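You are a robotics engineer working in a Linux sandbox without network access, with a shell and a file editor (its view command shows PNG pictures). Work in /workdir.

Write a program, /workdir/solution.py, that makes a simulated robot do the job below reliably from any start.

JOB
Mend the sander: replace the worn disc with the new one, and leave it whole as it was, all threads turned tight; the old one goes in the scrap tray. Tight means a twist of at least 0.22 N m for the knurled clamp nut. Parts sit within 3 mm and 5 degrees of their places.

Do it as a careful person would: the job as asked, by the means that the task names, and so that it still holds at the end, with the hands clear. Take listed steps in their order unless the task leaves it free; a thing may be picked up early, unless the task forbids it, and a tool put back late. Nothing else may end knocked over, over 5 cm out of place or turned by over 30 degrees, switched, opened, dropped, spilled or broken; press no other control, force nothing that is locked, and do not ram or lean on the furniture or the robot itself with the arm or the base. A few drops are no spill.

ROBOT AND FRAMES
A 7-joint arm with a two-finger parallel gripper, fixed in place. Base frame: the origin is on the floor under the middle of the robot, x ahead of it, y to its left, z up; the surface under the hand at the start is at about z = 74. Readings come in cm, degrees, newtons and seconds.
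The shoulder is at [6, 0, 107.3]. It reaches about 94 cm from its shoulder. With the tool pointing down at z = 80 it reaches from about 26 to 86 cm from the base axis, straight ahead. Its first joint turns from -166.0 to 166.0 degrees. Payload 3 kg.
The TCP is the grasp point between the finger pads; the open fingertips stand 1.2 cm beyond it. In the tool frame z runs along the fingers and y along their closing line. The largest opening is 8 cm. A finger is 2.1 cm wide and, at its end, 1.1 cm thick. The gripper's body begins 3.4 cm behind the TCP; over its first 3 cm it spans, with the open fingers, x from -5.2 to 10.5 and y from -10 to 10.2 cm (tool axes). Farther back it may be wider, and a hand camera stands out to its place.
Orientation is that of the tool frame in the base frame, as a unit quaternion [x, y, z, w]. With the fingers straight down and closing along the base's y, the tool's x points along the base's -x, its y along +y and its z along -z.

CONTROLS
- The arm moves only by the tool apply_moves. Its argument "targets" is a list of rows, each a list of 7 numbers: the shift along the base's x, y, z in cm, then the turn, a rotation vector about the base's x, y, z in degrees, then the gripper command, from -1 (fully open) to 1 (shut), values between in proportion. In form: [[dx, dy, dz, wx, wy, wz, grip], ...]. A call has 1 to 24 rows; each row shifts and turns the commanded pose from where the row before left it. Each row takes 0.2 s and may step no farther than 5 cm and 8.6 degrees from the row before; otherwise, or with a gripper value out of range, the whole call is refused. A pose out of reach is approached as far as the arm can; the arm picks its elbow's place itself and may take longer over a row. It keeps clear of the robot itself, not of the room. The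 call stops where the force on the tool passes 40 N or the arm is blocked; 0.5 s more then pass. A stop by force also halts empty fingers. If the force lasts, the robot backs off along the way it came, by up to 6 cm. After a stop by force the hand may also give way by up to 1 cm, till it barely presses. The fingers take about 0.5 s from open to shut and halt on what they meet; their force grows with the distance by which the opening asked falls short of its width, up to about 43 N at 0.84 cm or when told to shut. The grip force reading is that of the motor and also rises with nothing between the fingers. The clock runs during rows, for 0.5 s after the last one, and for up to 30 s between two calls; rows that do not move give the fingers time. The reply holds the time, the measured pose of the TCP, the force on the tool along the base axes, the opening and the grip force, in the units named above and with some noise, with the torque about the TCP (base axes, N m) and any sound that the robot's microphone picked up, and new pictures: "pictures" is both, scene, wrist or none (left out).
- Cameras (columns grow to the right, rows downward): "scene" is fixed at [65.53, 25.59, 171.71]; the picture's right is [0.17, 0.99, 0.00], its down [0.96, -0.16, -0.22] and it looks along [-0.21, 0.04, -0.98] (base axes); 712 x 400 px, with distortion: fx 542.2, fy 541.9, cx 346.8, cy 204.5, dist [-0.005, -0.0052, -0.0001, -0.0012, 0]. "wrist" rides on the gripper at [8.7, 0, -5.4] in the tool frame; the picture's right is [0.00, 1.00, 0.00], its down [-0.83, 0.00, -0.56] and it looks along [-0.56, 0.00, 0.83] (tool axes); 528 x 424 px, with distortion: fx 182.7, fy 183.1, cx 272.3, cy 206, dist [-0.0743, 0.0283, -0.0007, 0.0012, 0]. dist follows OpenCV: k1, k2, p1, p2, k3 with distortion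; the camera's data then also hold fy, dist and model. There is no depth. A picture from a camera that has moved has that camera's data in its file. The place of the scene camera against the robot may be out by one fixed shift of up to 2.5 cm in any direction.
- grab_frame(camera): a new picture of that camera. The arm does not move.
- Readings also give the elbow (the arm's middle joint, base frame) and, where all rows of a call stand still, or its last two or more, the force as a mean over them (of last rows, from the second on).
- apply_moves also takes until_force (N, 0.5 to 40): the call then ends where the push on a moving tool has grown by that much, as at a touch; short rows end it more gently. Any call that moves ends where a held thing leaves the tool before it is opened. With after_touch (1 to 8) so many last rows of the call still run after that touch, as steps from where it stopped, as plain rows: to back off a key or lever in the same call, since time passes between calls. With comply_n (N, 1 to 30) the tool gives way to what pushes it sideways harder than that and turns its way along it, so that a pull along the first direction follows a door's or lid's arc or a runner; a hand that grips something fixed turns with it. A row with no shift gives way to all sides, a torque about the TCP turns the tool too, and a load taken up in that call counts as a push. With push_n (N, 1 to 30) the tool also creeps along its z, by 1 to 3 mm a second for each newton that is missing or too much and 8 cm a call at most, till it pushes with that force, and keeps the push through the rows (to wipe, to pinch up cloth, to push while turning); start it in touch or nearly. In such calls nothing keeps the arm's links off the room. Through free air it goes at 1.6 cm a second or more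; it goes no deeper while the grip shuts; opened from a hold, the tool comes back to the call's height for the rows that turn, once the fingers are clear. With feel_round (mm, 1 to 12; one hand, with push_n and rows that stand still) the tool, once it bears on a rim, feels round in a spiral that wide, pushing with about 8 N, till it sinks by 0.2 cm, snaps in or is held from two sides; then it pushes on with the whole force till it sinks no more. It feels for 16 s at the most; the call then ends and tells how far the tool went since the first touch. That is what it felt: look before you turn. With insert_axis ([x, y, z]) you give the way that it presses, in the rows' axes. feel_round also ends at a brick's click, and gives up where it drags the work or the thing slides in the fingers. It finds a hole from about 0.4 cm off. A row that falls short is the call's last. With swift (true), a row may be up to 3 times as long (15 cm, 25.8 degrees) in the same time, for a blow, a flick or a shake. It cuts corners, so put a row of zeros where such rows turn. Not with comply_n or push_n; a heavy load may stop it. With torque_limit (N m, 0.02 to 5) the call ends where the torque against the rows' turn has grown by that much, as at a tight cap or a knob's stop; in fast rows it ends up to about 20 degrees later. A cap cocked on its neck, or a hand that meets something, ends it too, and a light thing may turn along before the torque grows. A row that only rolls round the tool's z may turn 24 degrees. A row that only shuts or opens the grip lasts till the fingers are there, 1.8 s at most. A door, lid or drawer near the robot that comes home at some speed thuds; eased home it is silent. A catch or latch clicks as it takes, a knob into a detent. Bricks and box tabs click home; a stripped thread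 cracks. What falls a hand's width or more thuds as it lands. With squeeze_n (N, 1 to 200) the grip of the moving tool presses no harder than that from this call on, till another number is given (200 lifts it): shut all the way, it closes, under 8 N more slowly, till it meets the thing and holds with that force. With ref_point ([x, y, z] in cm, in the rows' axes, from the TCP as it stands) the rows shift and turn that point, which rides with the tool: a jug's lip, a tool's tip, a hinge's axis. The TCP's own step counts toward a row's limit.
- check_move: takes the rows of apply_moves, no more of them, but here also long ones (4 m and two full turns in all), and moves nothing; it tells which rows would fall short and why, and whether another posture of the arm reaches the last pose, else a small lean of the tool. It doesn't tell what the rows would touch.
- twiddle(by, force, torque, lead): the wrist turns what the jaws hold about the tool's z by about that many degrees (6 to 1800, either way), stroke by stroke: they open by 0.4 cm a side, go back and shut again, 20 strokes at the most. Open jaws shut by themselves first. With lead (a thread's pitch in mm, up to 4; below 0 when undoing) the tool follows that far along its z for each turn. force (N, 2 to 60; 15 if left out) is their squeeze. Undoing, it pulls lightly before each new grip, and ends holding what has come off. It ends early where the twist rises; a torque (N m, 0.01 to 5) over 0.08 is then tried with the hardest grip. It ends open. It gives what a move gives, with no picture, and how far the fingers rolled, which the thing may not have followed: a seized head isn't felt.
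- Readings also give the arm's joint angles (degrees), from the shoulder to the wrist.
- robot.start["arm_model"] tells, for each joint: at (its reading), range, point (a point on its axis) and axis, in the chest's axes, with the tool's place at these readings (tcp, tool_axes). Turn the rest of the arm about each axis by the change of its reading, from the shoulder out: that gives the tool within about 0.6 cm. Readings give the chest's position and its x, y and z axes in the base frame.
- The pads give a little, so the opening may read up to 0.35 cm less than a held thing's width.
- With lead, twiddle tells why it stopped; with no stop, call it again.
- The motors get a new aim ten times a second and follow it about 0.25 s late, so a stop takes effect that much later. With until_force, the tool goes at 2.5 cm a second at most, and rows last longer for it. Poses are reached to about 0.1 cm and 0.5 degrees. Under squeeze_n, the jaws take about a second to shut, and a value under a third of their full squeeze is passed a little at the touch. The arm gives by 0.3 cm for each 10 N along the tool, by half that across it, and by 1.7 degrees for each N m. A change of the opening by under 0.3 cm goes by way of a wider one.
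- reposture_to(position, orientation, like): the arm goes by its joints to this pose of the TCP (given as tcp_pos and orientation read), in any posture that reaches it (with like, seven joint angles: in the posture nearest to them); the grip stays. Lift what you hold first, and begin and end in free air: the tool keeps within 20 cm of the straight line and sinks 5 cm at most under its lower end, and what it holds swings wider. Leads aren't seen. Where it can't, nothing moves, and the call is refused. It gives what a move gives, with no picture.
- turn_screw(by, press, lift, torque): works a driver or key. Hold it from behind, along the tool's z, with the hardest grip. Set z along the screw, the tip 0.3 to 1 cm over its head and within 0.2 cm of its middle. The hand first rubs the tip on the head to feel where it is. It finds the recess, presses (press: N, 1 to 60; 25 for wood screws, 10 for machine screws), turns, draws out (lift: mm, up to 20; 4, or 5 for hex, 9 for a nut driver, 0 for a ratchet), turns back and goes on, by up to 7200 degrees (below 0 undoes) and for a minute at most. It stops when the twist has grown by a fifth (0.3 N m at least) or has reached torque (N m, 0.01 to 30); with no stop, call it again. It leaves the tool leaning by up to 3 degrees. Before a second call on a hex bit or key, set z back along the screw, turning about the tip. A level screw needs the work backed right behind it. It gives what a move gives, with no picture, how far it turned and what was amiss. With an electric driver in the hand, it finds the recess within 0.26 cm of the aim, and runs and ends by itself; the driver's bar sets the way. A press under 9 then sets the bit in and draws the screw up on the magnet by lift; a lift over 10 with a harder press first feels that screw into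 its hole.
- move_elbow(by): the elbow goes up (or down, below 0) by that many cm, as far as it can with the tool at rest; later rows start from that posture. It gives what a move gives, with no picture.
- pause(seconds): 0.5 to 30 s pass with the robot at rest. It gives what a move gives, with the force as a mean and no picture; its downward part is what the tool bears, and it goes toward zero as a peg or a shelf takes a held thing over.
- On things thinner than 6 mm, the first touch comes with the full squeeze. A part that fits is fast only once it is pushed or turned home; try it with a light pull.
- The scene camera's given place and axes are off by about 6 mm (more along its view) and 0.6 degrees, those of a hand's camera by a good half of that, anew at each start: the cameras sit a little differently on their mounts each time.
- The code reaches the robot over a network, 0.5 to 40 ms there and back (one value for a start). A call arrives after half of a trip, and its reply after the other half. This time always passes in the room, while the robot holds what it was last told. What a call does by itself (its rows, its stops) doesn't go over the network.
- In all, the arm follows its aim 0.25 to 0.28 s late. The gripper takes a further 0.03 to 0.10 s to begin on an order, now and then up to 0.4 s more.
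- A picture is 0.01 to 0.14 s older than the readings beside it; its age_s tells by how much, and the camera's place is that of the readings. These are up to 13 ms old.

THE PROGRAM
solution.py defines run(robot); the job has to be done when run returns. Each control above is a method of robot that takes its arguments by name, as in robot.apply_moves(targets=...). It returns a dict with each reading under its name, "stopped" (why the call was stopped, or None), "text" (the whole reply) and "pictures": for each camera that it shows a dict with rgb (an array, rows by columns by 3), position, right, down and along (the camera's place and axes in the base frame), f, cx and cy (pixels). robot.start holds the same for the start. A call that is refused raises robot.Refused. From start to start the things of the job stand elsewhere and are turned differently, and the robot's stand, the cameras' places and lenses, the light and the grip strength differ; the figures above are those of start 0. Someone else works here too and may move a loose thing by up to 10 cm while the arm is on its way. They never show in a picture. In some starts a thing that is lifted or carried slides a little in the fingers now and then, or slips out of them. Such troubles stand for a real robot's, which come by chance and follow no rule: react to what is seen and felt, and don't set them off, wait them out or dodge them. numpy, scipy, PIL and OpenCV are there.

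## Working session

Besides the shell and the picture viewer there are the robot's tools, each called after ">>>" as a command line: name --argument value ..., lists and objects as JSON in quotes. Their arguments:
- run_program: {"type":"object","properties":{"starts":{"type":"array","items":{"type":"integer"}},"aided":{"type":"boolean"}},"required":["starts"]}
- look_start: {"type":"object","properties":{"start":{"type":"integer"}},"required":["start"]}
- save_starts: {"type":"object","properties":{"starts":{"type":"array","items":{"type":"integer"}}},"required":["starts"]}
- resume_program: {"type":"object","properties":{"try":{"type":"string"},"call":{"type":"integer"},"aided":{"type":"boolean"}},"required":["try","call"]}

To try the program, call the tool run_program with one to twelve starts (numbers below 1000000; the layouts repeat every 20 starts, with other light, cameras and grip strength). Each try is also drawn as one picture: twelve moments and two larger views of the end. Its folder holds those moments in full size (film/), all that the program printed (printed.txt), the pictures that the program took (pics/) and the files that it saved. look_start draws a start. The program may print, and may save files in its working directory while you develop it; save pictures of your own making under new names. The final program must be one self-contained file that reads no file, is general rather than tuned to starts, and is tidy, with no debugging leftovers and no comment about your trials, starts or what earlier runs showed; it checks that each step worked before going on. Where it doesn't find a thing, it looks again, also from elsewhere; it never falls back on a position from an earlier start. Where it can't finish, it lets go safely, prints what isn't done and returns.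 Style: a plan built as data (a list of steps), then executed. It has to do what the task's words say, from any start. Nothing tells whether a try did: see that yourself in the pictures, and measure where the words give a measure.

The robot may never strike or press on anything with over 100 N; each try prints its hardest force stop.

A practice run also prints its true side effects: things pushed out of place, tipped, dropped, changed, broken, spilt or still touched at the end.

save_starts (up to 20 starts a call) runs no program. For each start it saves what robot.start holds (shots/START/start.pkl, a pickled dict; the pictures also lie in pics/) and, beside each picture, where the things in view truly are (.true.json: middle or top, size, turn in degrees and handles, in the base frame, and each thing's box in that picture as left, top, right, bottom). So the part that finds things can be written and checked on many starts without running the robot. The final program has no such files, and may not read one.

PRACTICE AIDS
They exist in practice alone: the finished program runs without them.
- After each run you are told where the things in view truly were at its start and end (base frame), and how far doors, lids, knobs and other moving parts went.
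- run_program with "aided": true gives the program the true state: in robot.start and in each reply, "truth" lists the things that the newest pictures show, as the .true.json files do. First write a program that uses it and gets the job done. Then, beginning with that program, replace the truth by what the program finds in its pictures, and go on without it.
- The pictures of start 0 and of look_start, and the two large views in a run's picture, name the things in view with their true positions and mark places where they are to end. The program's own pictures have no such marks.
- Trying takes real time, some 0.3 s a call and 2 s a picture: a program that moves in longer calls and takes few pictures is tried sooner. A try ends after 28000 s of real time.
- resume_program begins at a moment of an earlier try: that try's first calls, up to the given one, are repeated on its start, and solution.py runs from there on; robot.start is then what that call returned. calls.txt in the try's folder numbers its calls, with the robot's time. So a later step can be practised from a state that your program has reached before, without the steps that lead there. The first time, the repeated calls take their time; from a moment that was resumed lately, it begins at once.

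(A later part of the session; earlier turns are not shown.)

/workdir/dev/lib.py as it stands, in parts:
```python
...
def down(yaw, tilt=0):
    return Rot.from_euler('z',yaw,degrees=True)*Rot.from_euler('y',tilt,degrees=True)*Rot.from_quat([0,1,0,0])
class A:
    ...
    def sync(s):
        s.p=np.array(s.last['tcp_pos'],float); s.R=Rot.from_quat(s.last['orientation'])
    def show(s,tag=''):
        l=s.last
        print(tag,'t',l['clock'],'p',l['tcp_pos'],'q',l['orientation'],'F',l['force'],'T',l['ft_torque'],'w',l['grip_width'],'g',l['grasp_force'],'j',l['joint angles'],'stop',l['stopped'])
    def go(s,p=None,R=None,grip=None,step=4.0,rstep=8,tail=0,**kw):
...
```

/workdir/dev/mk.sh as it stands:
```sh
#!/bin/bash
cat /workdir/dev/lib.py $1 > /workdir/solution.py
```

>>> run_program --starts '[0]' --aided true

```text
start 0: the program ran to its end; ended at 19 s after 9 calls; force stops 0; side effects: none; picture: runs/002_start0/film.png
truly, at the start (base frame, cm): new disc middle [48.7, 47.2, 75.4], turned -78.0 degrees; knurled clamp nut middle [55.9, 36.1, 87.1], turned -45.0 degrees; worn disc middle [55.9, 36.1, 84.8], turned -45.0 degrees; scrap tray top [69.3, 21.2, 74.4], turned -45.0 degrees
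truly, at the end (base frame, cm): new disc middle [48.7, 47.2, 75.4], turned -78.0 degrees; knurled clamp nut middle [55.9, 36.1, 87.1], turned -45.0 degrees; worn disc middle [55.9, 36.1, 84.8], turned -45.0 degrees; scrap tray top [69.3, 21.2, 74.4], turned -45.0 degrees; scrap tray middle [69.3, 21.2, 77.0], turned -45.0 degrees
2, 74.4], 'size': [13.8, 18.8], 'yaw': -45.0}]
 t 2.4 p [53.27, 33.18, 99.89] q [-0.384, 0.923, -0.002, 0.0] F [-0.8, 0.7, 0.6] T [0.03, -0.02, -0.01] w 7.97 g 0.0 j [47.0, 9.7, -12.3, 117.5, 2.3, 53.1, -11.6] stop None
 t 3.9 p [55.96, 36.07, 91.96] q [-0.383, 0.924, -0.002, 0.0] F [0.5, 0.6, 0.7] T [-0.05, 0.0, -0.02] w 7.97 g 0.1 j [47.6, 22.6, -12.4, 112.0, 6.2, 46.1, -13.3] stop None
 t 6.0 p [55.84, 36.13, 91.96] q [0.002, 1.0, -0.001, 0.001] F [-0.8, -0.2, 0.5] T [0.0, -0.02, 0.0] w 7.97 g 0.0 j [53.3, 23.1, -18.4, 112.1, 9.6, 46.3, 29.8] stop None
 t 8.2 p [55.9, 36.05, 92.01] q [0.384, 0.924, 0.0, 0.001] F [-0.6, 0.2, -0.5] T [-0.02, 0.01, -0.01] w 7.97 g 0.1 j [60.9, 24.4, -26.6, 111.9, 14.5, 47.0, 71.4] stop None
 t 12.5 p [55.94, 36.09, 91.97] q [-0.707, 0.708, 0.001, -0.002] F [0.9, 0.1, -0.9] T [0.01, -0.03, 0.01] w 7.97 g 0.1 j [40.2, 22.2, -4.6, 111.8, 2.5, 46.3, -55.7] stop None
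 t 14.7 p [51.6, 31.95, 91.97] q [-0.381, 0.925, 0.002, 0.0] F [0.5, 0.1, -0.1] T [0.03, -0.01, 0.01] w 7.97 g 0.1 j [45.3, 13.6, -10.4, 125.4, 4.0, 41.2, -12.7] stop None
 t 16.4 p [53.65, 33.96, 91.9] q [-0.373, 0.902, 0.084, 0.198] F [-0.5, 0.3, -0.6] T [-0.02, 0.0, -0.01] w 7.97 g 0.1 j [37.3, 13.7, 0.6, 135.0, 24.1, 7.4, -30.4] stop None
 t 19.3 p [48.57, 47.06, 92.16] q [-0.382, 0.924, -0.001, 0.0] F [0.2, 0.3, -0.1] T [-0.03, 0.0, 0.0] w 7.97 g 0.0 j [56.2, 25.0, -9.0, 107.4, 4.9, 48.0, -0.1] stop None
clock: 19.3
tcp_pos: [48.57, 47.06, 92.16]
orientation: [-0.382, 0.924, -0.001, 0.0]
force: [0.2, 0.3, -0.1]
mean force: [0.23, 0.21, -0.34]
ft_torque: [-0.03, 0.0, 0.0]
grip_width: 7.97
grasp_force: 0.0
joint angles: [56.2, 25.0, -9.0, 107.4, 4.9, 48.0, -0.1]
elbow: [18.66, 16.27, 132.24]
joints allow a turn about the tool's z of: [150.0, -240.0]
chest position: [-0.0, -0.0, 107.3]
chest axes: [[1.0, 0.0, 0.0], [0.0, 1.0, 0.0], [0.0, 0.0, 1.0]]
[{'name': 'new disc', 'centre': [48.7, 47.2, 75.4], 'size': [10.0, 10.0, 2.8], 'yaw': -78.0, 'tilt': 0, 'foot_top_z': [74.0, 76.8]}, {'name': 'knurled clamp nut', 'centre': [55.9, 36.1, 87.1], 'size': [3.4, 3.4, 1.8], 'yaw': -45.0, 'tilt': 0, 'foot_top_z': [86.2, 88.0]}, {'name': 'worn disc', 'centre': [55.9, 36.1, 84.8], 'size': [10.0, 10.0, 2.8], 'yaw': -45.0, 'tilt': 0, 'foot_top_z': [83.4, 86.2]}, {'name': 'scrap tray', 'top': [69.3, 21.2, 74.4], 'size': [13.8, 18.8], 'yaw': -45.0}, {'name': 'scrap tray', 'centre': [69.3, 21.2, 77.0], 'size': [15.0, 20.0, 6.0], 'yaw': -45.0, 'tilt': 0, 'foot_top_z': [74.0, 80.0]}]
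```

```bash
cd /workdir; ls -R runs/002_start0 | head -70; cat runs/002_start0/calls.txt | cut -c1-200; python3 - <<'E'
import glob,cv2,numpy as np
f=sorted(glob.glob('/workdir/runs/002_start0/pics/*wrist.png'))
print(f)
ims=[cv2.imread(x) for x in f][-8:]
g=np.vstack([np.hstack(ims[i:i+3]+[ims[0]*0]*(3-len(ims[i:i+3]))) for i in range(0,len(ims),3)])
cv2.imwrite('/workdir/dev/v.png',g)
E
```

```text
runs/002_start0:
calls.txt
film
film.png
pics
printed.txt
solution.py

runs/002_start0/film:
00_0s.png
01_0s.png
02_6s.png
03_6s.png
04_13s.png
05_13s.png
06_18s.png
07_18s.png
08_19s.png
09_19s.png
10_19s.png
11_19s.png

runs/002_start0/pics:
000_scene.json
000_scene.png
000_wrist.json
000_wrist.png
001_wrist.json
001_wrist.png
002_wrist.json
002_wrist.png
003_wrist.json
003_wrist.png
005_wrist.json
005_wrist.png
006_wrist.json
006_wrist.png
008_wrist.json
008_wrist.png
009_wrist.json
009_wrist.png
012_scene.json
012_scene.png
012_wrist.json
012_wrist.png
1 2.4 s apply_moves
2 3.9 s apply_moves
3 6.0 s apply_moves
4 8.2 s apply_moves
5 12.5 s apply_moves
6 14.7 s apply_moves
7 16.4 s apply_moves
8 17.9 s apply_moves
9 19.3 s apply_moves
['/workdir/runs/002_start0/pics/000_wrist.png', '/workdir/runs/002_start0/pics/001_wrist.png', '/workdir/runs/002_start0/pics/002_wrist.png', '/workdir/runs/002_start0/pics/003_wrist.png', '/workdir/runs/002_start0/pics/005_wrist.png', '/workdir/runs/002_start0/pics/006_wrist.png', '/workdir/runs/002_start0/pics/008_wrist.png', '/workdir/runs/002_start0/pics/009_wrist.png', '/workdir/runs/002_start0/pics/012_wrist.png']
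```

View /workdir/dev/v.png

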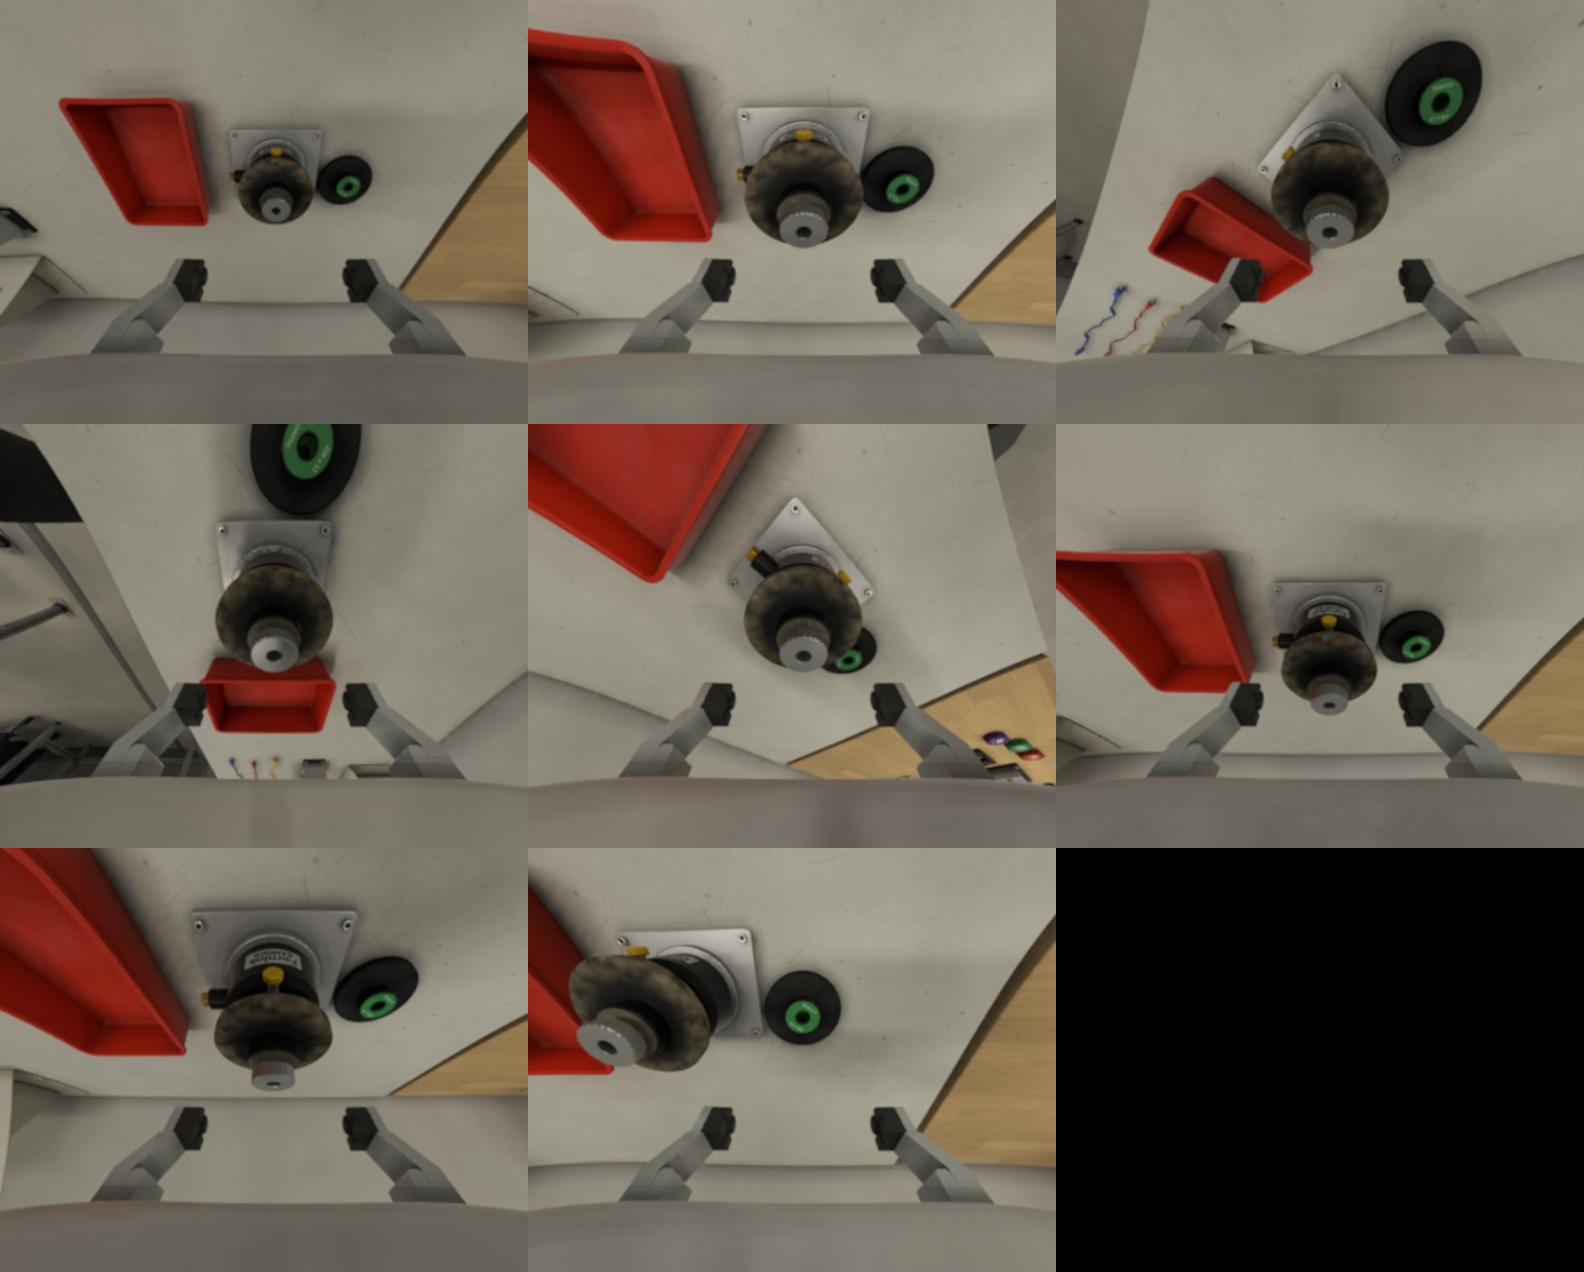

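View /workdir/runs/002_start0/film.png

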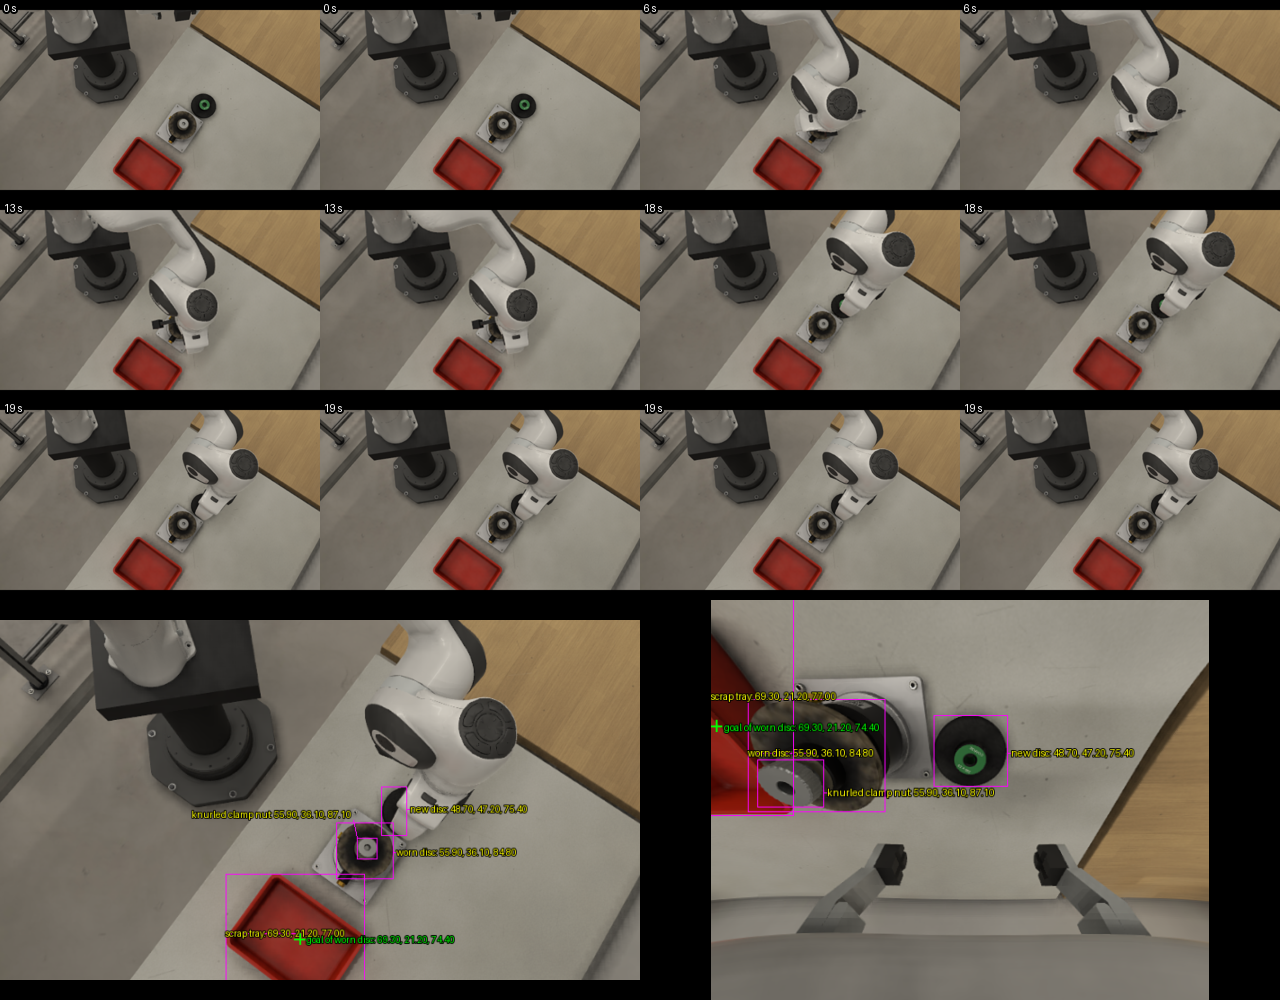

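```bash
cd /workdir; python3 - <<'E'
import glob,cv2,numpy as np
P='/workdir/runs/002_start0/pics/'
def c(n,x,y,s=80):
    im=cv2.imread(P+n)[y-s:y+s,x-s:x+s].astype(np.float32)/255
    return cv2.resize((im**0.65*255).astype(np.uint8),(640,640),interpolation=cv2.INTER_CUBIC)
g=np.vstack([np.hstack([c('009_wrist.png',275,170),c('012_wrist.png',125,160)]),np.hstack([c('002_wrist.png',275,185),c('012_wrist.png',275,160,50)])])
cv2.imwrite('/workdir/dev/v.png',g)
E
```

```text
(no output)
```

View /workdir/dev/v.png

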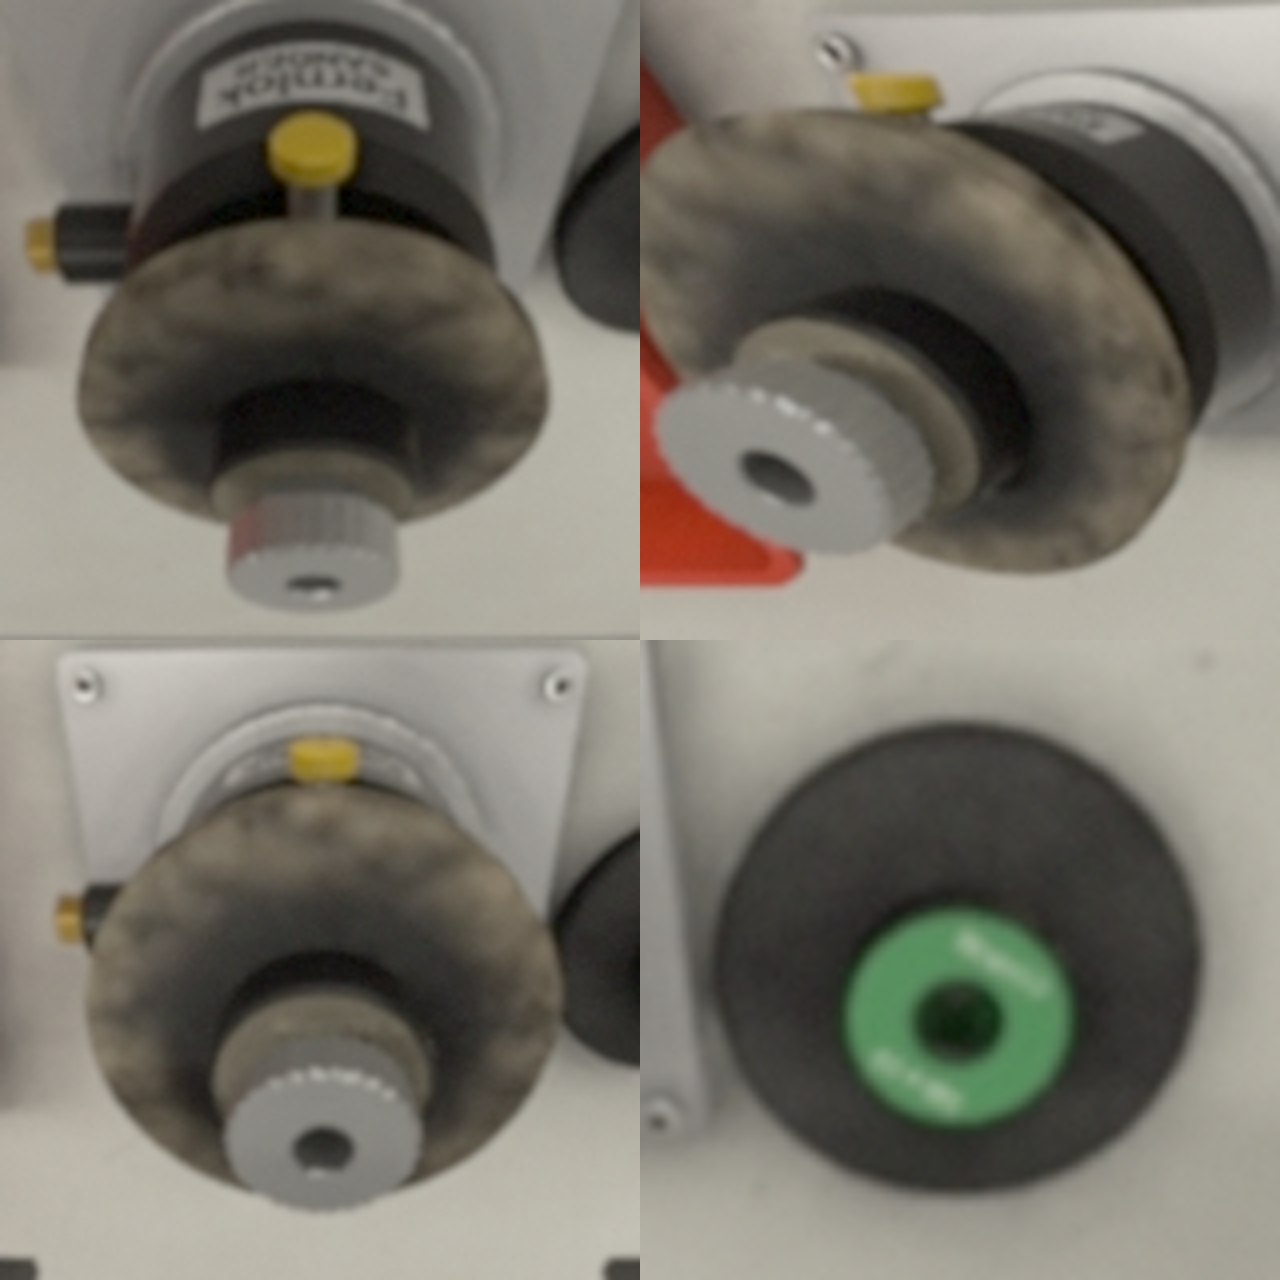

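```bash
cd /workdir; cat >> dev/lib.py <<'E'
def things(l):
    return {t['name']:(t['centre'],t['yaw'],t['tilt']) for t in l.get('truth',[]) if 'centre' in t}
def gw(w): return 1-2*w/8.0
E
cat > dev/e2.py <<'E'
def run(robot):
    a=A(robot)
    n=np.array([55.9,36.1,87.1]); d=np.array([48.7,47.2,75.4])
    a.go([n[0],n[1],95],down(45),grip=gw(5.5))
    a.go([n[0],n[1],87.7],tail=2,step=2,pictures='wrist');a.show()
    a.go(grip=1,tail=4,squeeze_n=20,pictures='wrist');a.show()
    for i in range(8):
        a.last=robot.twiddle(by=-360,force=40,torque=1.0,lead=-1.5)
        print(a.last['text'])
        f=robot.grab_frame(camera='wrist'); print(things(f))
        if a.last['grip_width']<3.6: break
E
dev/mk.sh dev/e2.py
```

```text
(no output)
```

>>> run_program --starts '[0]' --aided true

```text
start 0: the program ran to its end; ended at 265 s after 19 calls; force stops 0; side effects: none; picture: runs/003_start0/film.png
truly, at the start (base frame, cm): new disc middle [48.7, 47.2, 75.4], turned -78.0 degrees; knurled clamp nut middle [55.9, 36.1, 87.1], turned -45.0 degrees; worn disc middle [55.9, 36.1, 84.8], turned -45.0 degrees; scrap tray top [69.3, 21.2, 74.4], turned -45.0 degrees
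truly, at the end (base frame, cm): new disc middle [48.7, 47.2, 75.4], turned -78.0 degrees; knurled clamp nut middle [55.9, 36.1, 87.9], turned -43.0 degrees; worn disc middle [55.9, 36.1, 84.8], turned -45.0 degrees; scrap tray top [69.3, 21.2, 74.4], turned -45.0 degrees; scrap tray middle [69.3, 21.2, 77.0], turned -45.0 degrees
1.2, 77.0], -45.0, 0)}
clock: 162.0
tcp_pos: [55.84, 36.07, 88.54]
orientation: [0.92, 0.391, 0.0, 0.003]
force: [0.4, 0.9, -0.5]
mean force: [-0.02, -0.08, -0.09]
ft_torque: [0.02, 0.02, -0.03]
grip_width: 5.14
grasp_force: 0.1
joint angles: [-5.5, 34.4, 44.5, 111.2, -32.8, 47.7, -169.2]
elbow: [29.13, 3.57, 130.07]
chest position: [-0.0, -0.0, 107.3]
chest axes: [[1.0, 0.0, 0.0], [0.0, 1.0, 0.0], [0.0, 0.0, 1.0]]
fingers rolled: -360.0
strokes: 3
{'new disc': ([48.7, 47.2, 75.4], -78.0, 0), 'knurled clamp nut': ([55.9, 36.1, 87.8], -45.0, 0), 'worn disc': ([55.9, 36.1, 84.8], -45.0, 0), 'scrap tray': ([69.3, 21.2, 77.0], -45.0, 0)}
clock: 195.2
tcp_pos: [55.84, 36.06, 88.67]
orientation: [0.92, 0.391, 0.002, 0.004]
force: [0.3, 0.2, 0.3]
mean force: [-0.05, -0.28, -0.07]
ft_torque: [-0.01, -0.05, -0.01]
grip_width: 5.14
grasp_force: 0.1
joint angles: [-6.0, 34.5, 45.1, 111.3, -33.4, 47.9, -168.7]
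elbow: [29.07, 3.21, 130.05]
chest position: [-0.0, -0.0, 107.3]
chest axes: [[1.0, 0.0, 0.0], [0.0, 1.0, 0.0], [0.0, 0.0, 1.0]]
fingers rolled: -360.0
strokes: 3
{'new disc': ([48.7, 47.2, 75.4], -78.0, 0), 'knurled clamp nut': ([55.9, 36.1, 87.9], -45.0, 0), 'worn disc': ([55.9, 36.1, 84.8], -45.0, 0), 'scrap tray': ([69.3, 21.2, 77.0], -45.0, 0)}
clock: 230.4
tcp_pos: [55.88, 36.08, 88.89]
orientation: [0.924, 0.383, 0.005, 0.0]
force: [1.3, 1.0, 0.9]
mean force: [0.04, 0.09, 0.16]
ft_torque: [0.0, -0.04, -0.02]
grip_width: 5.13
grasp_force: 0.2
joint angles: [-6.6, 34.3, 45.6, 111.6, -33.4, 47.3, -167.8]
elbow: [29.19, 2.94, 130.29]
chest position: [-0.0, -0.0, 107.3]
chest axes: [[1.0, 0.0, 0.0], [0.0, 1.0, 0.0], [0.0, 0.0, 1.0]]
fingers rolled: -360.0
strokes: 3
{'new disc': ([48.7, 47.2, 75.4], -78.0, 0), 'knurled clamp nut': ([55.9, 36.1, 87.9], -43.0, 0), 'worn disc': ([55.9, 36.1, 84.8], -45.0, 0), 'scrap tray': ([69.3, 21.2, 77.0], -45.0, 0)}
clock: 264.7
tcp_pos: [55.87, 36.06, 89.09]
orientation: [0.929, 0.369, 0.004, -0.002]
force: [-0.8, 0.6, 0.3]
mean force: [0.1, -0.13, -0.02]
ft_torque: [0.01, -0.05, 0.0]
grip_width: 5.07
grasp_force: 0.0
joint angles: [-6.8, 34.2, 45.8, 111.6, -33.0, 47.5, -166.3]
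elbow: [28.93, 3.28, 130.13]
chest position: [-0.0, -0.0, 107.3]
chest axes: [[1.0, 0.0, 0.0], [0.0, 1.0, 0.0], [0.0, 0.0, 1.0]]
fingers rolled: -360.0
strokes: 3
{'new disc': ([48.7, 47.2, 75.4], -78.0, 0), 'knurled clamp nut': ([55.9, 36.1, 87.9], -43.0, 0), 'worn disc': ([55.9, 36.1, 84.8], -45.0, 0), 'scrap tray': ([69.3, 21.2, 77.0], -45.0, 0)}
```

```bash
cd /workdir; grep -v -e chest -e elbow -e '^force' -e grasp_force runs/003_start0/printed.txt | cut -c1-260 | head -52; cat runs/003_start0/calls.txt | tr '\n' ';'
cat > dev/sheet.py <<'E'
import sys,glob,cv2,numpy as np
# sheet.py run pattern cols [crop x y s scale] 
def sheet(files,cols=3,crop=None,scale=1,out='/workdir/dev/v.png',gamma=1):
    ims=[]
    for f in files:
        im=cv2.imread(f) if isinstance(f,str) else f
        if crop: x0,y0,x1,y1=crop; im=im[y0:y1,x0:x1]
        if gamma!=1: im=((im/255.)**gamma*255).astype(np.uint8)
        im=cv2.resize(im,None,fx=scale,fy=scale,interpolation=cv2.INTER_CUBIC if scale>=1 else cv2.INTER_AREA)
        if isinstance(f,str): cv2.putText(im,f.split('/')[-3][:14]+' '+f.split('/')[-1][:5],(3,14),0,0.45,(0,255,255),1)
        ims.append(im)
    while len(ims)%cols: ims.append(ims[0]*0)
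    cv2.imwrite(out,np.vstack([np.hstack(ims[i:i+cols]) for i in range(0,len(ims),cols)]))
E
python3 -c "
import sys,glob; sys.path.insert(0,'dev')
from sheet import *
sheet(sorted(glob.glob('runs/003_start0/pics/*wrist.png'))[1:],4,(170,150,380,330),1.7,gamma=.7)"
```

```text
 t 4.3 p [55.93, 36.1, 87.75] q [-0.384, 0.923, 0.001, 0.0] F [0.1, -0.1, 0.8] T [-0.01, 0.04, 0.02] w 5.52 g 0.0 j [45.1, 26.5, -9.6, 112.7, 6.6, 41.3, -13.6] stop None
 t 7.0 p [55.9, 36.12, 87.76] q [-0.384, 0.923, 0.001, 0.0] F [-0.3, -0.1, -0.3] T [-0.07, -0.03, 0.03] w 3.36 g 16.9 j [45.1, 26.5, -9.6, 112.7, 6.6, 41.3, -13.6] stop None
clock: 31.5
tcp_pos: [55.89, 36.09, 87.9]
orientation: [0.925, 0.381, 0.002, 0.0]
mean force: [-0.08, 0.12, -0.06]
ft_torque: [0.0, -0.02, 0.0]
grip_width: 5.14
joint angles: [7.5, 29.7, 29.9, 112.2, -21.3, 43.3, -175.0]
fingers rolled: -360.0
strokes: 3
{'new disc': ([48.7, 47.2, 75.4], -78.0, 0), 'knurled clamp nut': ([55.9, 36.1, 87.2], -45.0, 0), 'worn disc': ([55.9, 36.1, 84.8], -45.0, 0), 'scrap tray': ([69.3, 21.2, 77.0], -45.0, 0)}
clock: 64.5
tcp_pos: [55.85, 36.07, 88.15]
orientation: [0.924, 0.383, 0.0, -0.002]
mean force: [0.11, -0.11, -0.12]
ft_torque: [0.01, -0.01, 0.03]
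grip_width: 5.14
joint angles: [0.7, 31.8, 37.2, 111.9, -26.4, 44.9, -172.1]
fingers rolled: -360.0
strokes: 3
{'new disc': ([48.7, 47.2, 75.4], -78.0, 0), 'knurled clamp nut': ([55.9, 36.1, 87.4], -45.0, 0), 'worn disc': ([55.9, 36.1, 84.8], -45.0, 0), 'scrap tray': ([69.3, 21.2, 77.0], -45.0, 0)}
clock: 97.0
tcp_pos: [55.84, 36.06, 88.3]
orientation: [0.923, 0.385, -0.002, 0.001]
mean force: [-0.21, 0.04, -0.17]
ft_torque: [0.02, 0.0, -0.01]
grip_width: 5.14
joint angles: [-2.6, 33.3, 41.1, 111.3, -29.8, 46.7, -170.2]
fingers rolled: -360.0
strokes: 3
{'new disc': ([48.7, 47.2, 75.4], -78.0, 0), 'knurled clamp nut': ([55.9, 36.1, 87.5], -46.0, 0), 'worn disc': ([55.9, 36.1, 84.8], -45.0, 0), 'scrap tray': ([69.3, 21.2, 77.0], -45.0, 0)}
clock: 129.1
tcp_pos: [55.85, 36.06, 88.45]
orientation: [0.923, 0.385, -0.001, 0.005]
mean force: [-0.04, 0.04, -0.2]
ft_torque: [-0.01, 0.04, 0.0]
grip_width: 5.14
joint angles: [-4.1, 34.0, 43.0, 111.1, -31.9, 47.6, -168.8]
fingers rolled: -360.0
strokes: 3
{'new disc': ([48.7, 47.2, 75.4], -78.0, 0), 'knurled clamp nut': ([55.9, 36.1, 87.7], -45.0, 0), 'worn disc': ([55.9, 36.1, 84.8], -45.0, 0), 'scrap tray': ([69.3, 21.2, 77.0], -45.0, 0)}
clock: 162.0
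tcp_pos: [55.84, 36.07, 88.54]
orientation: [0.92, 0.391, 0.0, 0.003]
mean force: [-0.02, -0.08, -0.09]
ft_torque: [0.02, 0.02, -0.03]
grip_width: 5.14
joint angles: [-5.5, 34.4, 44.5, 111.2, -32.8, 47.7, -169.2]
fingers rolled: -360.0
strokes: 3
{'new disc': ([48.7, 47.2, 75.4], -78.0, 0), 'knurled clamp nut': ([55.9, 36.1, 87.8], -45.0, 0), 'worn disc': ([55.9, 36.1, 84.8], -45.0, 0), 'scrap tray': ([69.3, 21.2, 77.0], -45.0, 0)}
1 2.6 s apply_moves;2 4.3 s apply_moves;3 7.0 s apply_moves;4 31.5 s twiddle;5 31.5 s grab_frame;6 64.5 s twiddle;7 64.5 s grab_frame;8 97.0 s twiddle;9 97.0 s grab_frame;10 129.1 s twiddle;11 129.1 s grab_frame;12 162.0 s twiddle;13 162.0 s grab_frame;14 195.2 s twiddle;15 195.2 s grab_frame;16 230.4 s twiddle;17 230.4 s grab_frame;18 264.7 s twiddle;19 264.7 s grab_frame;
```

View /workdir/dev/v.png

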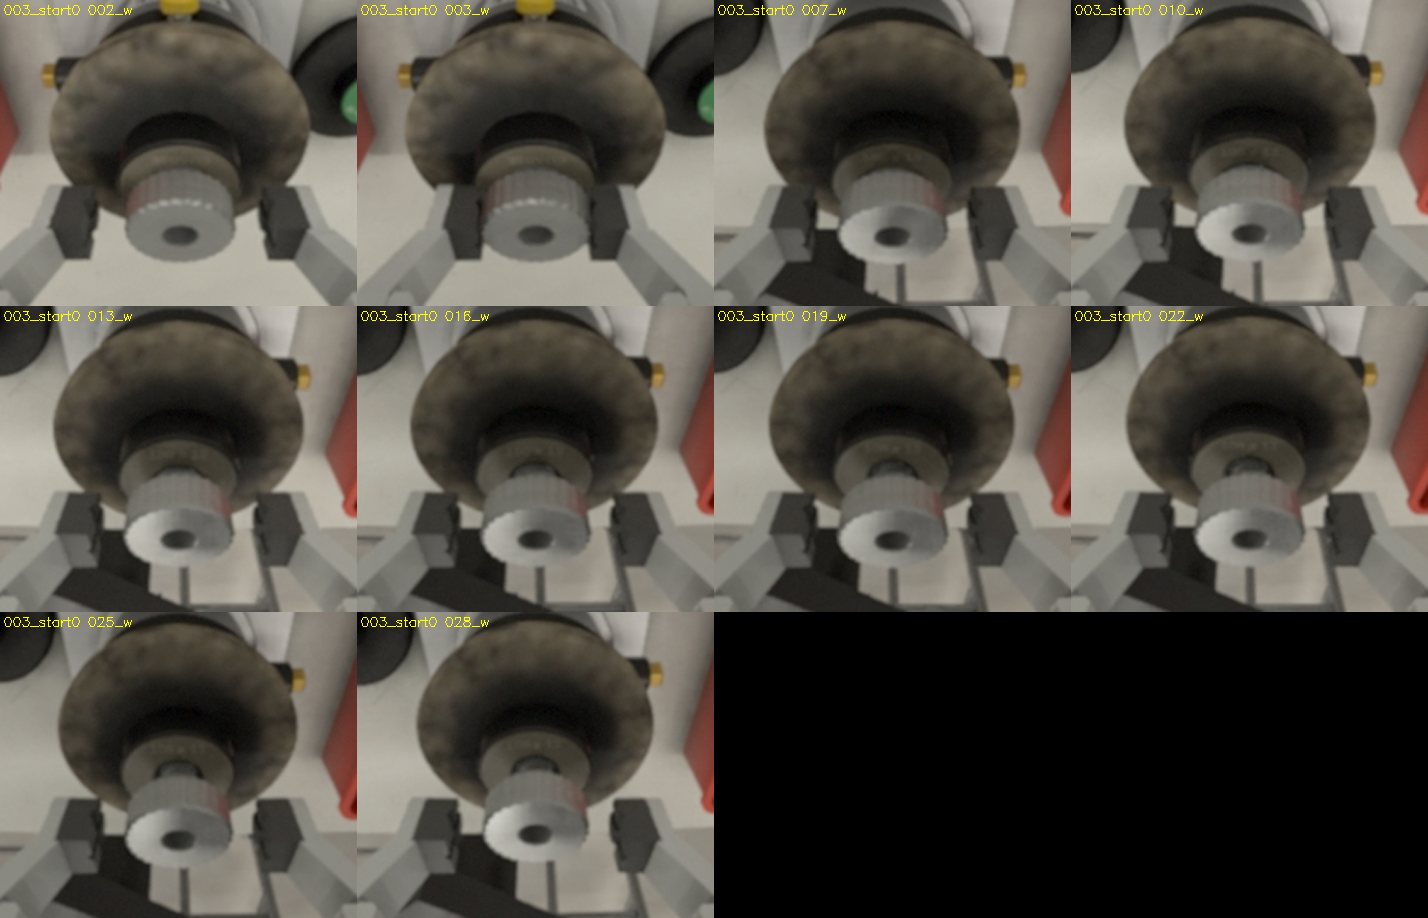

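```bash
cd /workdir; cat > dev/e3.py <<'E'
def run(robot):
    a=A(robot); a.grip=gw(5.1)
    a.last=robot.pause(seconds=0.5); a.sync(); a.show()
    a.go(grip=1,tail=4,squeeze_n=30);a.show()
    for i in range(6):
        a.go(a.p+[0,0,0.2],until_force=6,tail=3,pictures='wrist'); a.show(); print(a.last['text'].split('mean force')[-1][:25],things(a.last).get('knurled clamp nut'))
        if a.last['stopped']: break
    else:
        a.go(a.p+[0,0,3],until_force=6,tail=3,pictures='wrist'); a.show()
E
dev/mk.sh dev/e3.py
```

```text
(no output)
```

>>> resume_program --try "003_start0" --call 15 --aided true

```text
start 0: the program ran to its end; ended at 207 s after 9 calls; force stops 0; side effects: head nut is still touched; picture: runs/004_start0/film.png
truly, at the start (base frame, cm): new disc middle [48.7, 47.2, 75.4], turned -78.0 degrees; knurled clamp nut middle [55.9, 36.1, 87.1], turned -45.0 degrees; worn disc middle [55.9, 36.1, 84.8], turned -45.0 degrees; scrap tray top [69.3, 21.2, 74.4], turned -45.0 degrees
truly, at the end (base frame, cm): new disc middle [48.7, 47.2, 75.4], turned -78.0 degrees; knurled clamp nut middle [55.9, 36.0, 92.2], turned -45.0 degrees; worn disc middle [55.9, 36.1, 84.8], turned -45.0 degrees; scrap tray top [69.3, 21.2, 74.4], turned -45.0 degrees; scrap tray middle [69.3, 21.2, 77.0], turned -45.0 degrees
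 t 194.2 p [55.81, 36.04, 88.63] q [0.92, 0.392, 0.002, 0.001] F [0.5, -0.1, 0.1] T [0.0, 0.0, 0.02] w 5.19 g 0.1 j [-6.2, 34.6, 45.2, 111.4, -33.2, 47.6, -169.0] stop None
 t 196.3 p [55.81, 36.04, 88.63] q [0.92, 0.392, 0.002, 0.001] F [0.7, -0.3, 0.1] T [-0.02, -0.02, -0.01] w 3.37 g 25.5 j [-6.2, 34.6, 45.2, 111.4, -33.2, 47.6, -169.0] stop None
 t 197.7 p [55.84, 36.03, 88.8] q [0.92, 0.392, 0.002, 0.001] F [0.0, -0.1, -0.7] T [0.03, -0.03, 0.01] w 3.37 g 25.4 j [-6.3, 34.4, 45.3, 111.4, -33.1, 47.7, -169.1] stop None
: [0.28, 0.36, -1.93]
ft_ ([55.9, 36.1, 88.1], -45.0, 0)
 t 199.0 p [55.84, 36.03, 88.95] q [0.92, 0.392, 0.002, 0.001] F [-0.9, 0.1, 0.6] T [-0.01, -0.02, 0.01] w 3.37 g 26.1 j [-6.4, 34.2, 45.5, 111.4, -32.9, 47.9, -169.2] stop None
: [-0.13, 0.18, -0.93]
ft ([55.9, 36.1, 88.3], -45.0, 0)
 t 200.3 p [55.85, 36.04, 89.25] q [0.92, 0.392, 0.002, 0.001] F [0.3, -0.1, -1.6] T [0.0, 0.02, 0.03] w 3.37 g 25.6 j [-6.6, 34.0, 45.7, 111.4, -32.7, 48.1, -169.3] stop None
: [0.2, 0.16, -0.68]
ft_t ([55.9, 36.1, 88.6], -45.0, 0)
 t 201.7 p [55.83, 36.03, 89.38] q [0.92, 0.392, 0.002, 0.001] F [0.4, 0.0, -1.2] T [0.01, 0.01, 0.0] w 3.37 g 25.7 j [-6.7, 33.8, 45.8, 111.4, -32.5, 48.3, -169.4] stop None
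: [-0.01, 0.07, -0.76]
ft ([55.9, 36.1, 88.7], -45.0, 0)
 t 203.0 p [55.83, 36.04, 89.65] q [0.92, 0.392, 0.002, 0.001] F [-0.2, 0.2, -1.6] T [-0.01, 0.01, 0.02] w 3.37 g 25.3 j [-6.8, 33.6, 46.0, 111.4, -32.3, 48.5, -169.6] stop None
: [-0.1, 0.3, -0.83]
ft_t ([55.9, 36.1, 89.0], -45.0, 0)
 t 204.4 p [55.85, 36.03, 89.8] q [0.92, 0.392, 0.002, 0.001] F [0.4, 0.9, -1.3] T [0.02, 0.02, -0.03] w 3.37 g 26.3 j [-6.9, 33.4, 46.2, 111.4, -32.2, 48.6, -169.7] stop None
: [-0.05, -0.07, -0.94]
f ([55.9, 36.1, 89.1], -45.0, 0)
 t 206.7 p [55.9, 36.04, 92.84] q [0.92, 0.392, 0.002, 0.001] F [0.7, 0.7, -0.9] T [0.01, -0.03, 0.03] w 3.37 g 25.7 j [-8.8, 30.5, 48.6, 110.9, -29.4, 51.4, -171.4] stop None
```

```bash
cd /workdir; cat > dev/e4.py <<'E'
def run(robot):
    a=A(robot); a.grip=1
    n=np.array([55.9,36.1,87.1]); d=np.array([48.7,47.2,75.4])
    def S(tag): a.show(tag); print('    ',a.last.get('mean force'),things(a.last))
    a.go([n[0],n[1],95]);
    a.go(R=down(-45)); a.go(R=down(45),pictures='wrist',tail=2); S('turned')
    park=n+np.array([11,11,0])
    a.go([park[0],park[1],95]); a.go([park[0],park[1],77],pictures='wrist',tail=2);S('over park')
    a.go([park[0],park[1],74.5],until_force=3,step=0.3,pictures='wrist');S('touch')
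    a.go(grip=gw(5.5),tail=3,pictures='wrist');S('open')
    a.go([park[0],park[1],80],pictures='wrist',tail=2);
    a.go([park[0],park[1],95],grip=-1);
    a.go([n[0],n[1],95]);
    a.go([n[0],n[1],89],pictures='wrist',tail=2);S('over')
    a.go([n[0],n[1],85.8],pictures='wrist',tail=2,step=1,until_force=5);S('at hub')
    a.go(grip=1,tail=4,squeeze_n=30,pictures='wrist');S('shut')
    for i in range(4):
        a.go(a.p+[0,0,1.2],until_force=10,tail=3,step=.4,pictures='wrist'); S('lift')
        if a.last['stopped']: return
    a.go([n[0],n[1],95]);
    a.go([69.3,21.2,95],pictures='both');S('over tray')
    a.go([69.3,21.2,79],pictures='wrist');S('over tray')
    a.go([69.3,21.2,75],until_force=3,step=0.3,pictures='wrist');S('touch')
    a.go(grip=gw(6.5),tail=3,pictures='wrist');S('open')
    a.go([69.3,21.2,95],pictures='wrist')
    a.go([n[0],n[1],95],grip=-1);
    a.go([n[0],n[1],90],pictures='wrist',tail=2);S('over')
    a.go([n[0]-2,n[1]-2,89],down(45,-20),pictures='wrist',tail=2);S('over')
    a.go([n[0],n[1],95],down(45));
E
dev/mk.sh dev/e4.py
```

```text
(no output)
```

>>> resume_program --try "004_start0" --call 24 --aided true

```text
start 0: the program ran to its end; ended at 245 s after 27 calls; force stops 3, the hardest at 40 N; side effects: none; picture: runs/005_start0/film.png
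truly, at the start (base frame, cm): new disc middle [48.7, 47.2, 75.4], turned -78.0 degrees; knurled clamp nut middle [55.9, 36.1, 87.1], turned -45.0 degrees; worn disc middle [55.9, 36.1, 84.8], turned -45.0 degrees; scrap tray top [69.3, 21.2, 74.4], turned -45.0 degrees
truly, at the end (base frame, cm): new disc middle [48.7, 47.2, 75.4], turned -78.0 degrees; knurled clamp nut middle [71.5, 38.9, 74.9], turned 46.0 degrees; worn disc middle [55.9, 36.1, 84.8], turned -45.0 degrees; scrap tray top [69.3, 21.2, 74.4], turned -45.0 degrees; scrap tray middle [69.3, 21.2, 77.0], turned -45.0 degrees
 g 30.6 j [-28.9, 94.5, 103.0, 105.6, -91.4, 103.4, -208.7] stop None
     None {'new disc': ([48.7, 47.2, 75.4], -78.0, 0), 'knurled clamp nut': ([71.5, 38.9, 74.9], 46.0, 180), 'worn disc': ([55.9, 36.1, 84.8], -45.0, 0), 'scrap tray': ([69.3, 21.2, 77.0], -45.0, 0)}
over tray t 236.4 p [56.86, 35.05, 88.31] q [0.611, 0.792, 0.001, 0.004] F [0.5, -0.3, 1.6] T [0.0, 0.05, 0.0] w 0.0 g 0.1 j [-30.2, 86.8, 90.2, 106.4, -87.4, 89.3, -208.5] stop stopped in row 4: the force on the tool passed its limit at 40 N (the readings are from after the stop); the commanded pose is now the measured one
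     None {'new disc': ([48.7, 47.2, 75.4], -78.0, 0), 'knurled clamp nut': ([71.5, 38.9, 74.9], 46.0, 180), 'worn disc': ([55.9, 36.1, 84.8], -45.0, 0), 'scrap tray': ([69.3, 21.2, 77.0], -45.0, 0)}
touch t 237.4 p [56.96, 34.89, 88.19] q [0.612, 0.791, 0.0, 0.006] F [1.4, -3.8, -1.5] T [-0.06, -0.02, 0.02] w 0.0 g 0.0 j [-30.3, 86.3, 89.7, 106.4, -87.1, 88.9, -208.5] stop stopped in row 2: the force on the tool changed by as much as was asked; the commanded pose now lies on the row's line, as far along as the tool got
     None {'new disc': ([48.7, 47.2, 75.4], -78.0, 0), 'knurled clamp nut': ([71.5, 38.9, 74.9], 46.0, 180), 'worn disc': ([55.9, 36.1, 84.8], -45.0, 0), 'scrap tray': ([69.3, 21.2, 77.0], -45.0, 0)}
open t 239.6 p [56.97, 34.86, 88.2] q [0.611, 0.792, 0.001, 0.005] F [-0.5, 0.4, 0.6] T [-0.01, -0.02, 0.01] w 6.5 g 0.1 j [-30.4, 86.3, 89.7, 106.5, -87.1, 88.8, -208.7] stop None
     [-0.05, -0.21, -0.25] {'new disc': ([48.7, 47.2, 75.4], -78.0, 0), 'knurled clamp nut': ([71.5, 38.9, 74.9], 46.0, 180), 'worn disc': ([55.9, 36.1, 84.8], -45.0, 0), 'scrap tray': ([69.3, 21.2, 77.0], -45.0, 0)}
over t 243.4 p [43.79, 49.45, 83.37] q [0.612, 0.791, 0.001, 0.006] F [-0.2, -0.5, -0.1] T [0.0, 0.04, -0.02] w 7.98 g 0.0 j [-10.4, 83.6, 82.1, 104.9, -86.4, 81.2, -190.6] stop None
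     [0.03, 0.38, -0.56] {'new disc': ([48.7, 47.2, 75.4], -78.0, 0), 'knurled clamp nut': ([71.5, 38.9, 74.9], 46.0, 180), 'worn disc': ([55.9, 36.1, 84.8], -45.0, 0), 'scrap tray': ([69.3, 21.2, 77.0], -45.0, 0)}
over t 244.7 p [43.37, 49.04, 83.25] q [0.455, 0.889, 0.017, 0.043] F [0.5, 0.0, -0.3] T [0.03, 0.01, -0.02] w 7.98 g 0.0 j [-11.4, 84.1, 82.6, 108.3, -91.9, 82.3, -208.8] stop None
     None {'new disc': ([48.7, 47.2, 75.4], -78.0, 0), 'knurled clamp nut': ([71.5, 38.9, 74.9], 46.0, 180), 'worn disc': ([55.9, 36.1, 84.8], -45.0, 0), 'scrap tray': ([69.3, 21.2, 77.0], -45.0, 0)}
```

```bash
cd /workdir; cut -c1-250 runs/005_start0/printed.txt | head -16
```

```text
turned t 210.9 p [55.88, 36.08, 95.02] q [0.602, 0.799, 0.0, 0.001] F [0.2, -0.8, -1.0] T [0.02, -0.01, 0.02] w 3.36 g 25.8 j [-28.6, 85.0, 97.1, 105.2, -83.4, 95.6, -208.8] stop None
     None {'new disc': ([48.7, 47.2, 75.4], -78.0, 0), 'knurled clamp nut': ([55.9, 36.1, 94.3], 15.0, 0), 'worn disc': ([55.9, 36.1, 84.8], -45.0, 0), 'scrap tray': ([69.3, 21.2, 77.0], -45.0, 0)}
over park t 212.9 p [56.51, 36.58, 87.39] q [0.602, 0.799, 0.0, 0.002] F [-0.3, -0.4, 2.2] T [0.02, 0.03, 0.01] w 3.35 g 27.4 j [-27.9, 89.5, 90.7, 104.9, -89.5, 90.7, -209.0] stop stopped in row 4: the force on the tool passed its limit at 40 N (the
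     None {'new disc': ([48.7, 47.2, 75.4], -78.0, 0), 'knurled clamp nut': ([56.5, 36.6, 87.9], 13.0, 8), 'worn disc': ([55.8, 36.0, 84.8], -44.0, 0), 'scrap tray': ([69.3, 21.2, 77.0], -45.0, 0)}
touch t 213.9 p [56.49, 36.62, 87.39] q [0.602, 0.799, 0.0, 0.001] F [-0.6, -0.6, 1.5] T [-0.03, 0.06, -0.01] w 3.35 g 27.2 j [-27.8, 89.5, 90.6, 104.8, -89.4, 90.6, -209.0] stop stopped in row 2: the force on the tool changed by as much as was asked
     None {'new disc': ([48.7, 47.2, 75.4], -78.0, 0), 'knurled clamp nut': ([56.5, 36.6, 87.9], 13.0, 8), 'worn disc': ([55.8, 36.1, 84.8], -44.0, 0), 'scrap tray': ([69.3, 21.2, 77.0], -45.0, 0)}
open t 215.4 p [56.39, 36.66, 87.41] q [0.602, 0.799, 0.001, 0.005] F [1.0, -1.1, 3.7] T [-0.03, 0.08, -0.01] w 5.47 g 0.2 j [-27.9, 89.3, 90.6, 105.2, -89.7, 90.5, -208.7] stop None
     [0.25, -0.3, 2.87] {'new disc': ([48.7, 47.2, 75.4], -78.0, 0), 'knurled clamp nut': ([57.9, 37.9, 87.2], -76.0, 91), 'worn disc': ([55.8, 36.1, 84.8], -44.0, 0), 'scrap tray': ([69.3, 21.2, 77.0], -45.0, 0)}
over t 220.2 p [46.57, 26.6, 81.84] q [0.609, 0.793, 0.003, 0.005] F [0.2, -0.8, -0.9] T [0.01, 0.01, 0.02] w 8.02 g 0.0 j [-49.2, 82.1, 81.3, 133.1, -90.8, 78.2, -201.6] stop None
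     [0.63, 0.5, -0.25] {'new disc': ([48.7, 47.2, 75.4], -78.0, 0), 'worn disc': ([55.8, 36.0, 84.8], -44.0, 0), 'scrap tray': ([69.3, 21.2, 77.0], -45.0, 0)}
at hub t 221.5 p [46.65, 26.64, 81.05] q [0.609, 0.793, 0.008, 0.006] F [0.1, -0.6, 1.0] T [0.11, -0.1, 0.0] w 8.02 g 0.0 j [-49.0, 82.0, 80.0, 133.1, -92.1, 76.8, -201.3] stop stopped in row 2: the force on the tool changed by as much as was asked; 
     None {'new disc': ([48.7, 47.2, 75.4], -78.0, 0), 'worn disc': ([55.9, 36.1, 84.8], -44.0, 1), 'scrap tray': ([69.3, 21.2, 77.0], -45.0, 0)}
shut t 225.0 p [46.56, 26.66, 81.04] q [0.608, 0.794, 0.006, 0.006] F [0.8, -0.5, 0.9] T [0.07, -0.14, 0.01] w 0.0 g 30.8 j [-48.9, 81.7, 79.9, 133.0, -91.7, 76.7, -201.3] stop None
     [0.05, -0.24, 0.93] {'new disc': ([48.7, 47.2, 75.4], -78.0, 0), 'worn disc': ([55.9, 36.1, 84.9], -45.0, 3), 'scrap tray': ([69.3, 21.2, 77.0], -45.0, 0)}
lift t 227.0 p [46.59, 26.61, 82.27] q [0.608, 0.794, 0.004, 0.006] F [0.2, 0.4, -0.4] T [-0.02, 0.02, 0.02] w 0.0 g 31.4 j [-49.2, 80.9, 81.4, 133.2, -89.9, 77.4, -201.7] stop None
     [-0.11, 0.21, -0.44] {'new disc': ([48.7, 47.2, 75.4], -78.0, 0), 'worn disc': ([55.9, 36.1, 84.8], -45.0, 0), 'scrap tray': ([69.3, 21.2, 77.0], -45.0, 0)}
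```

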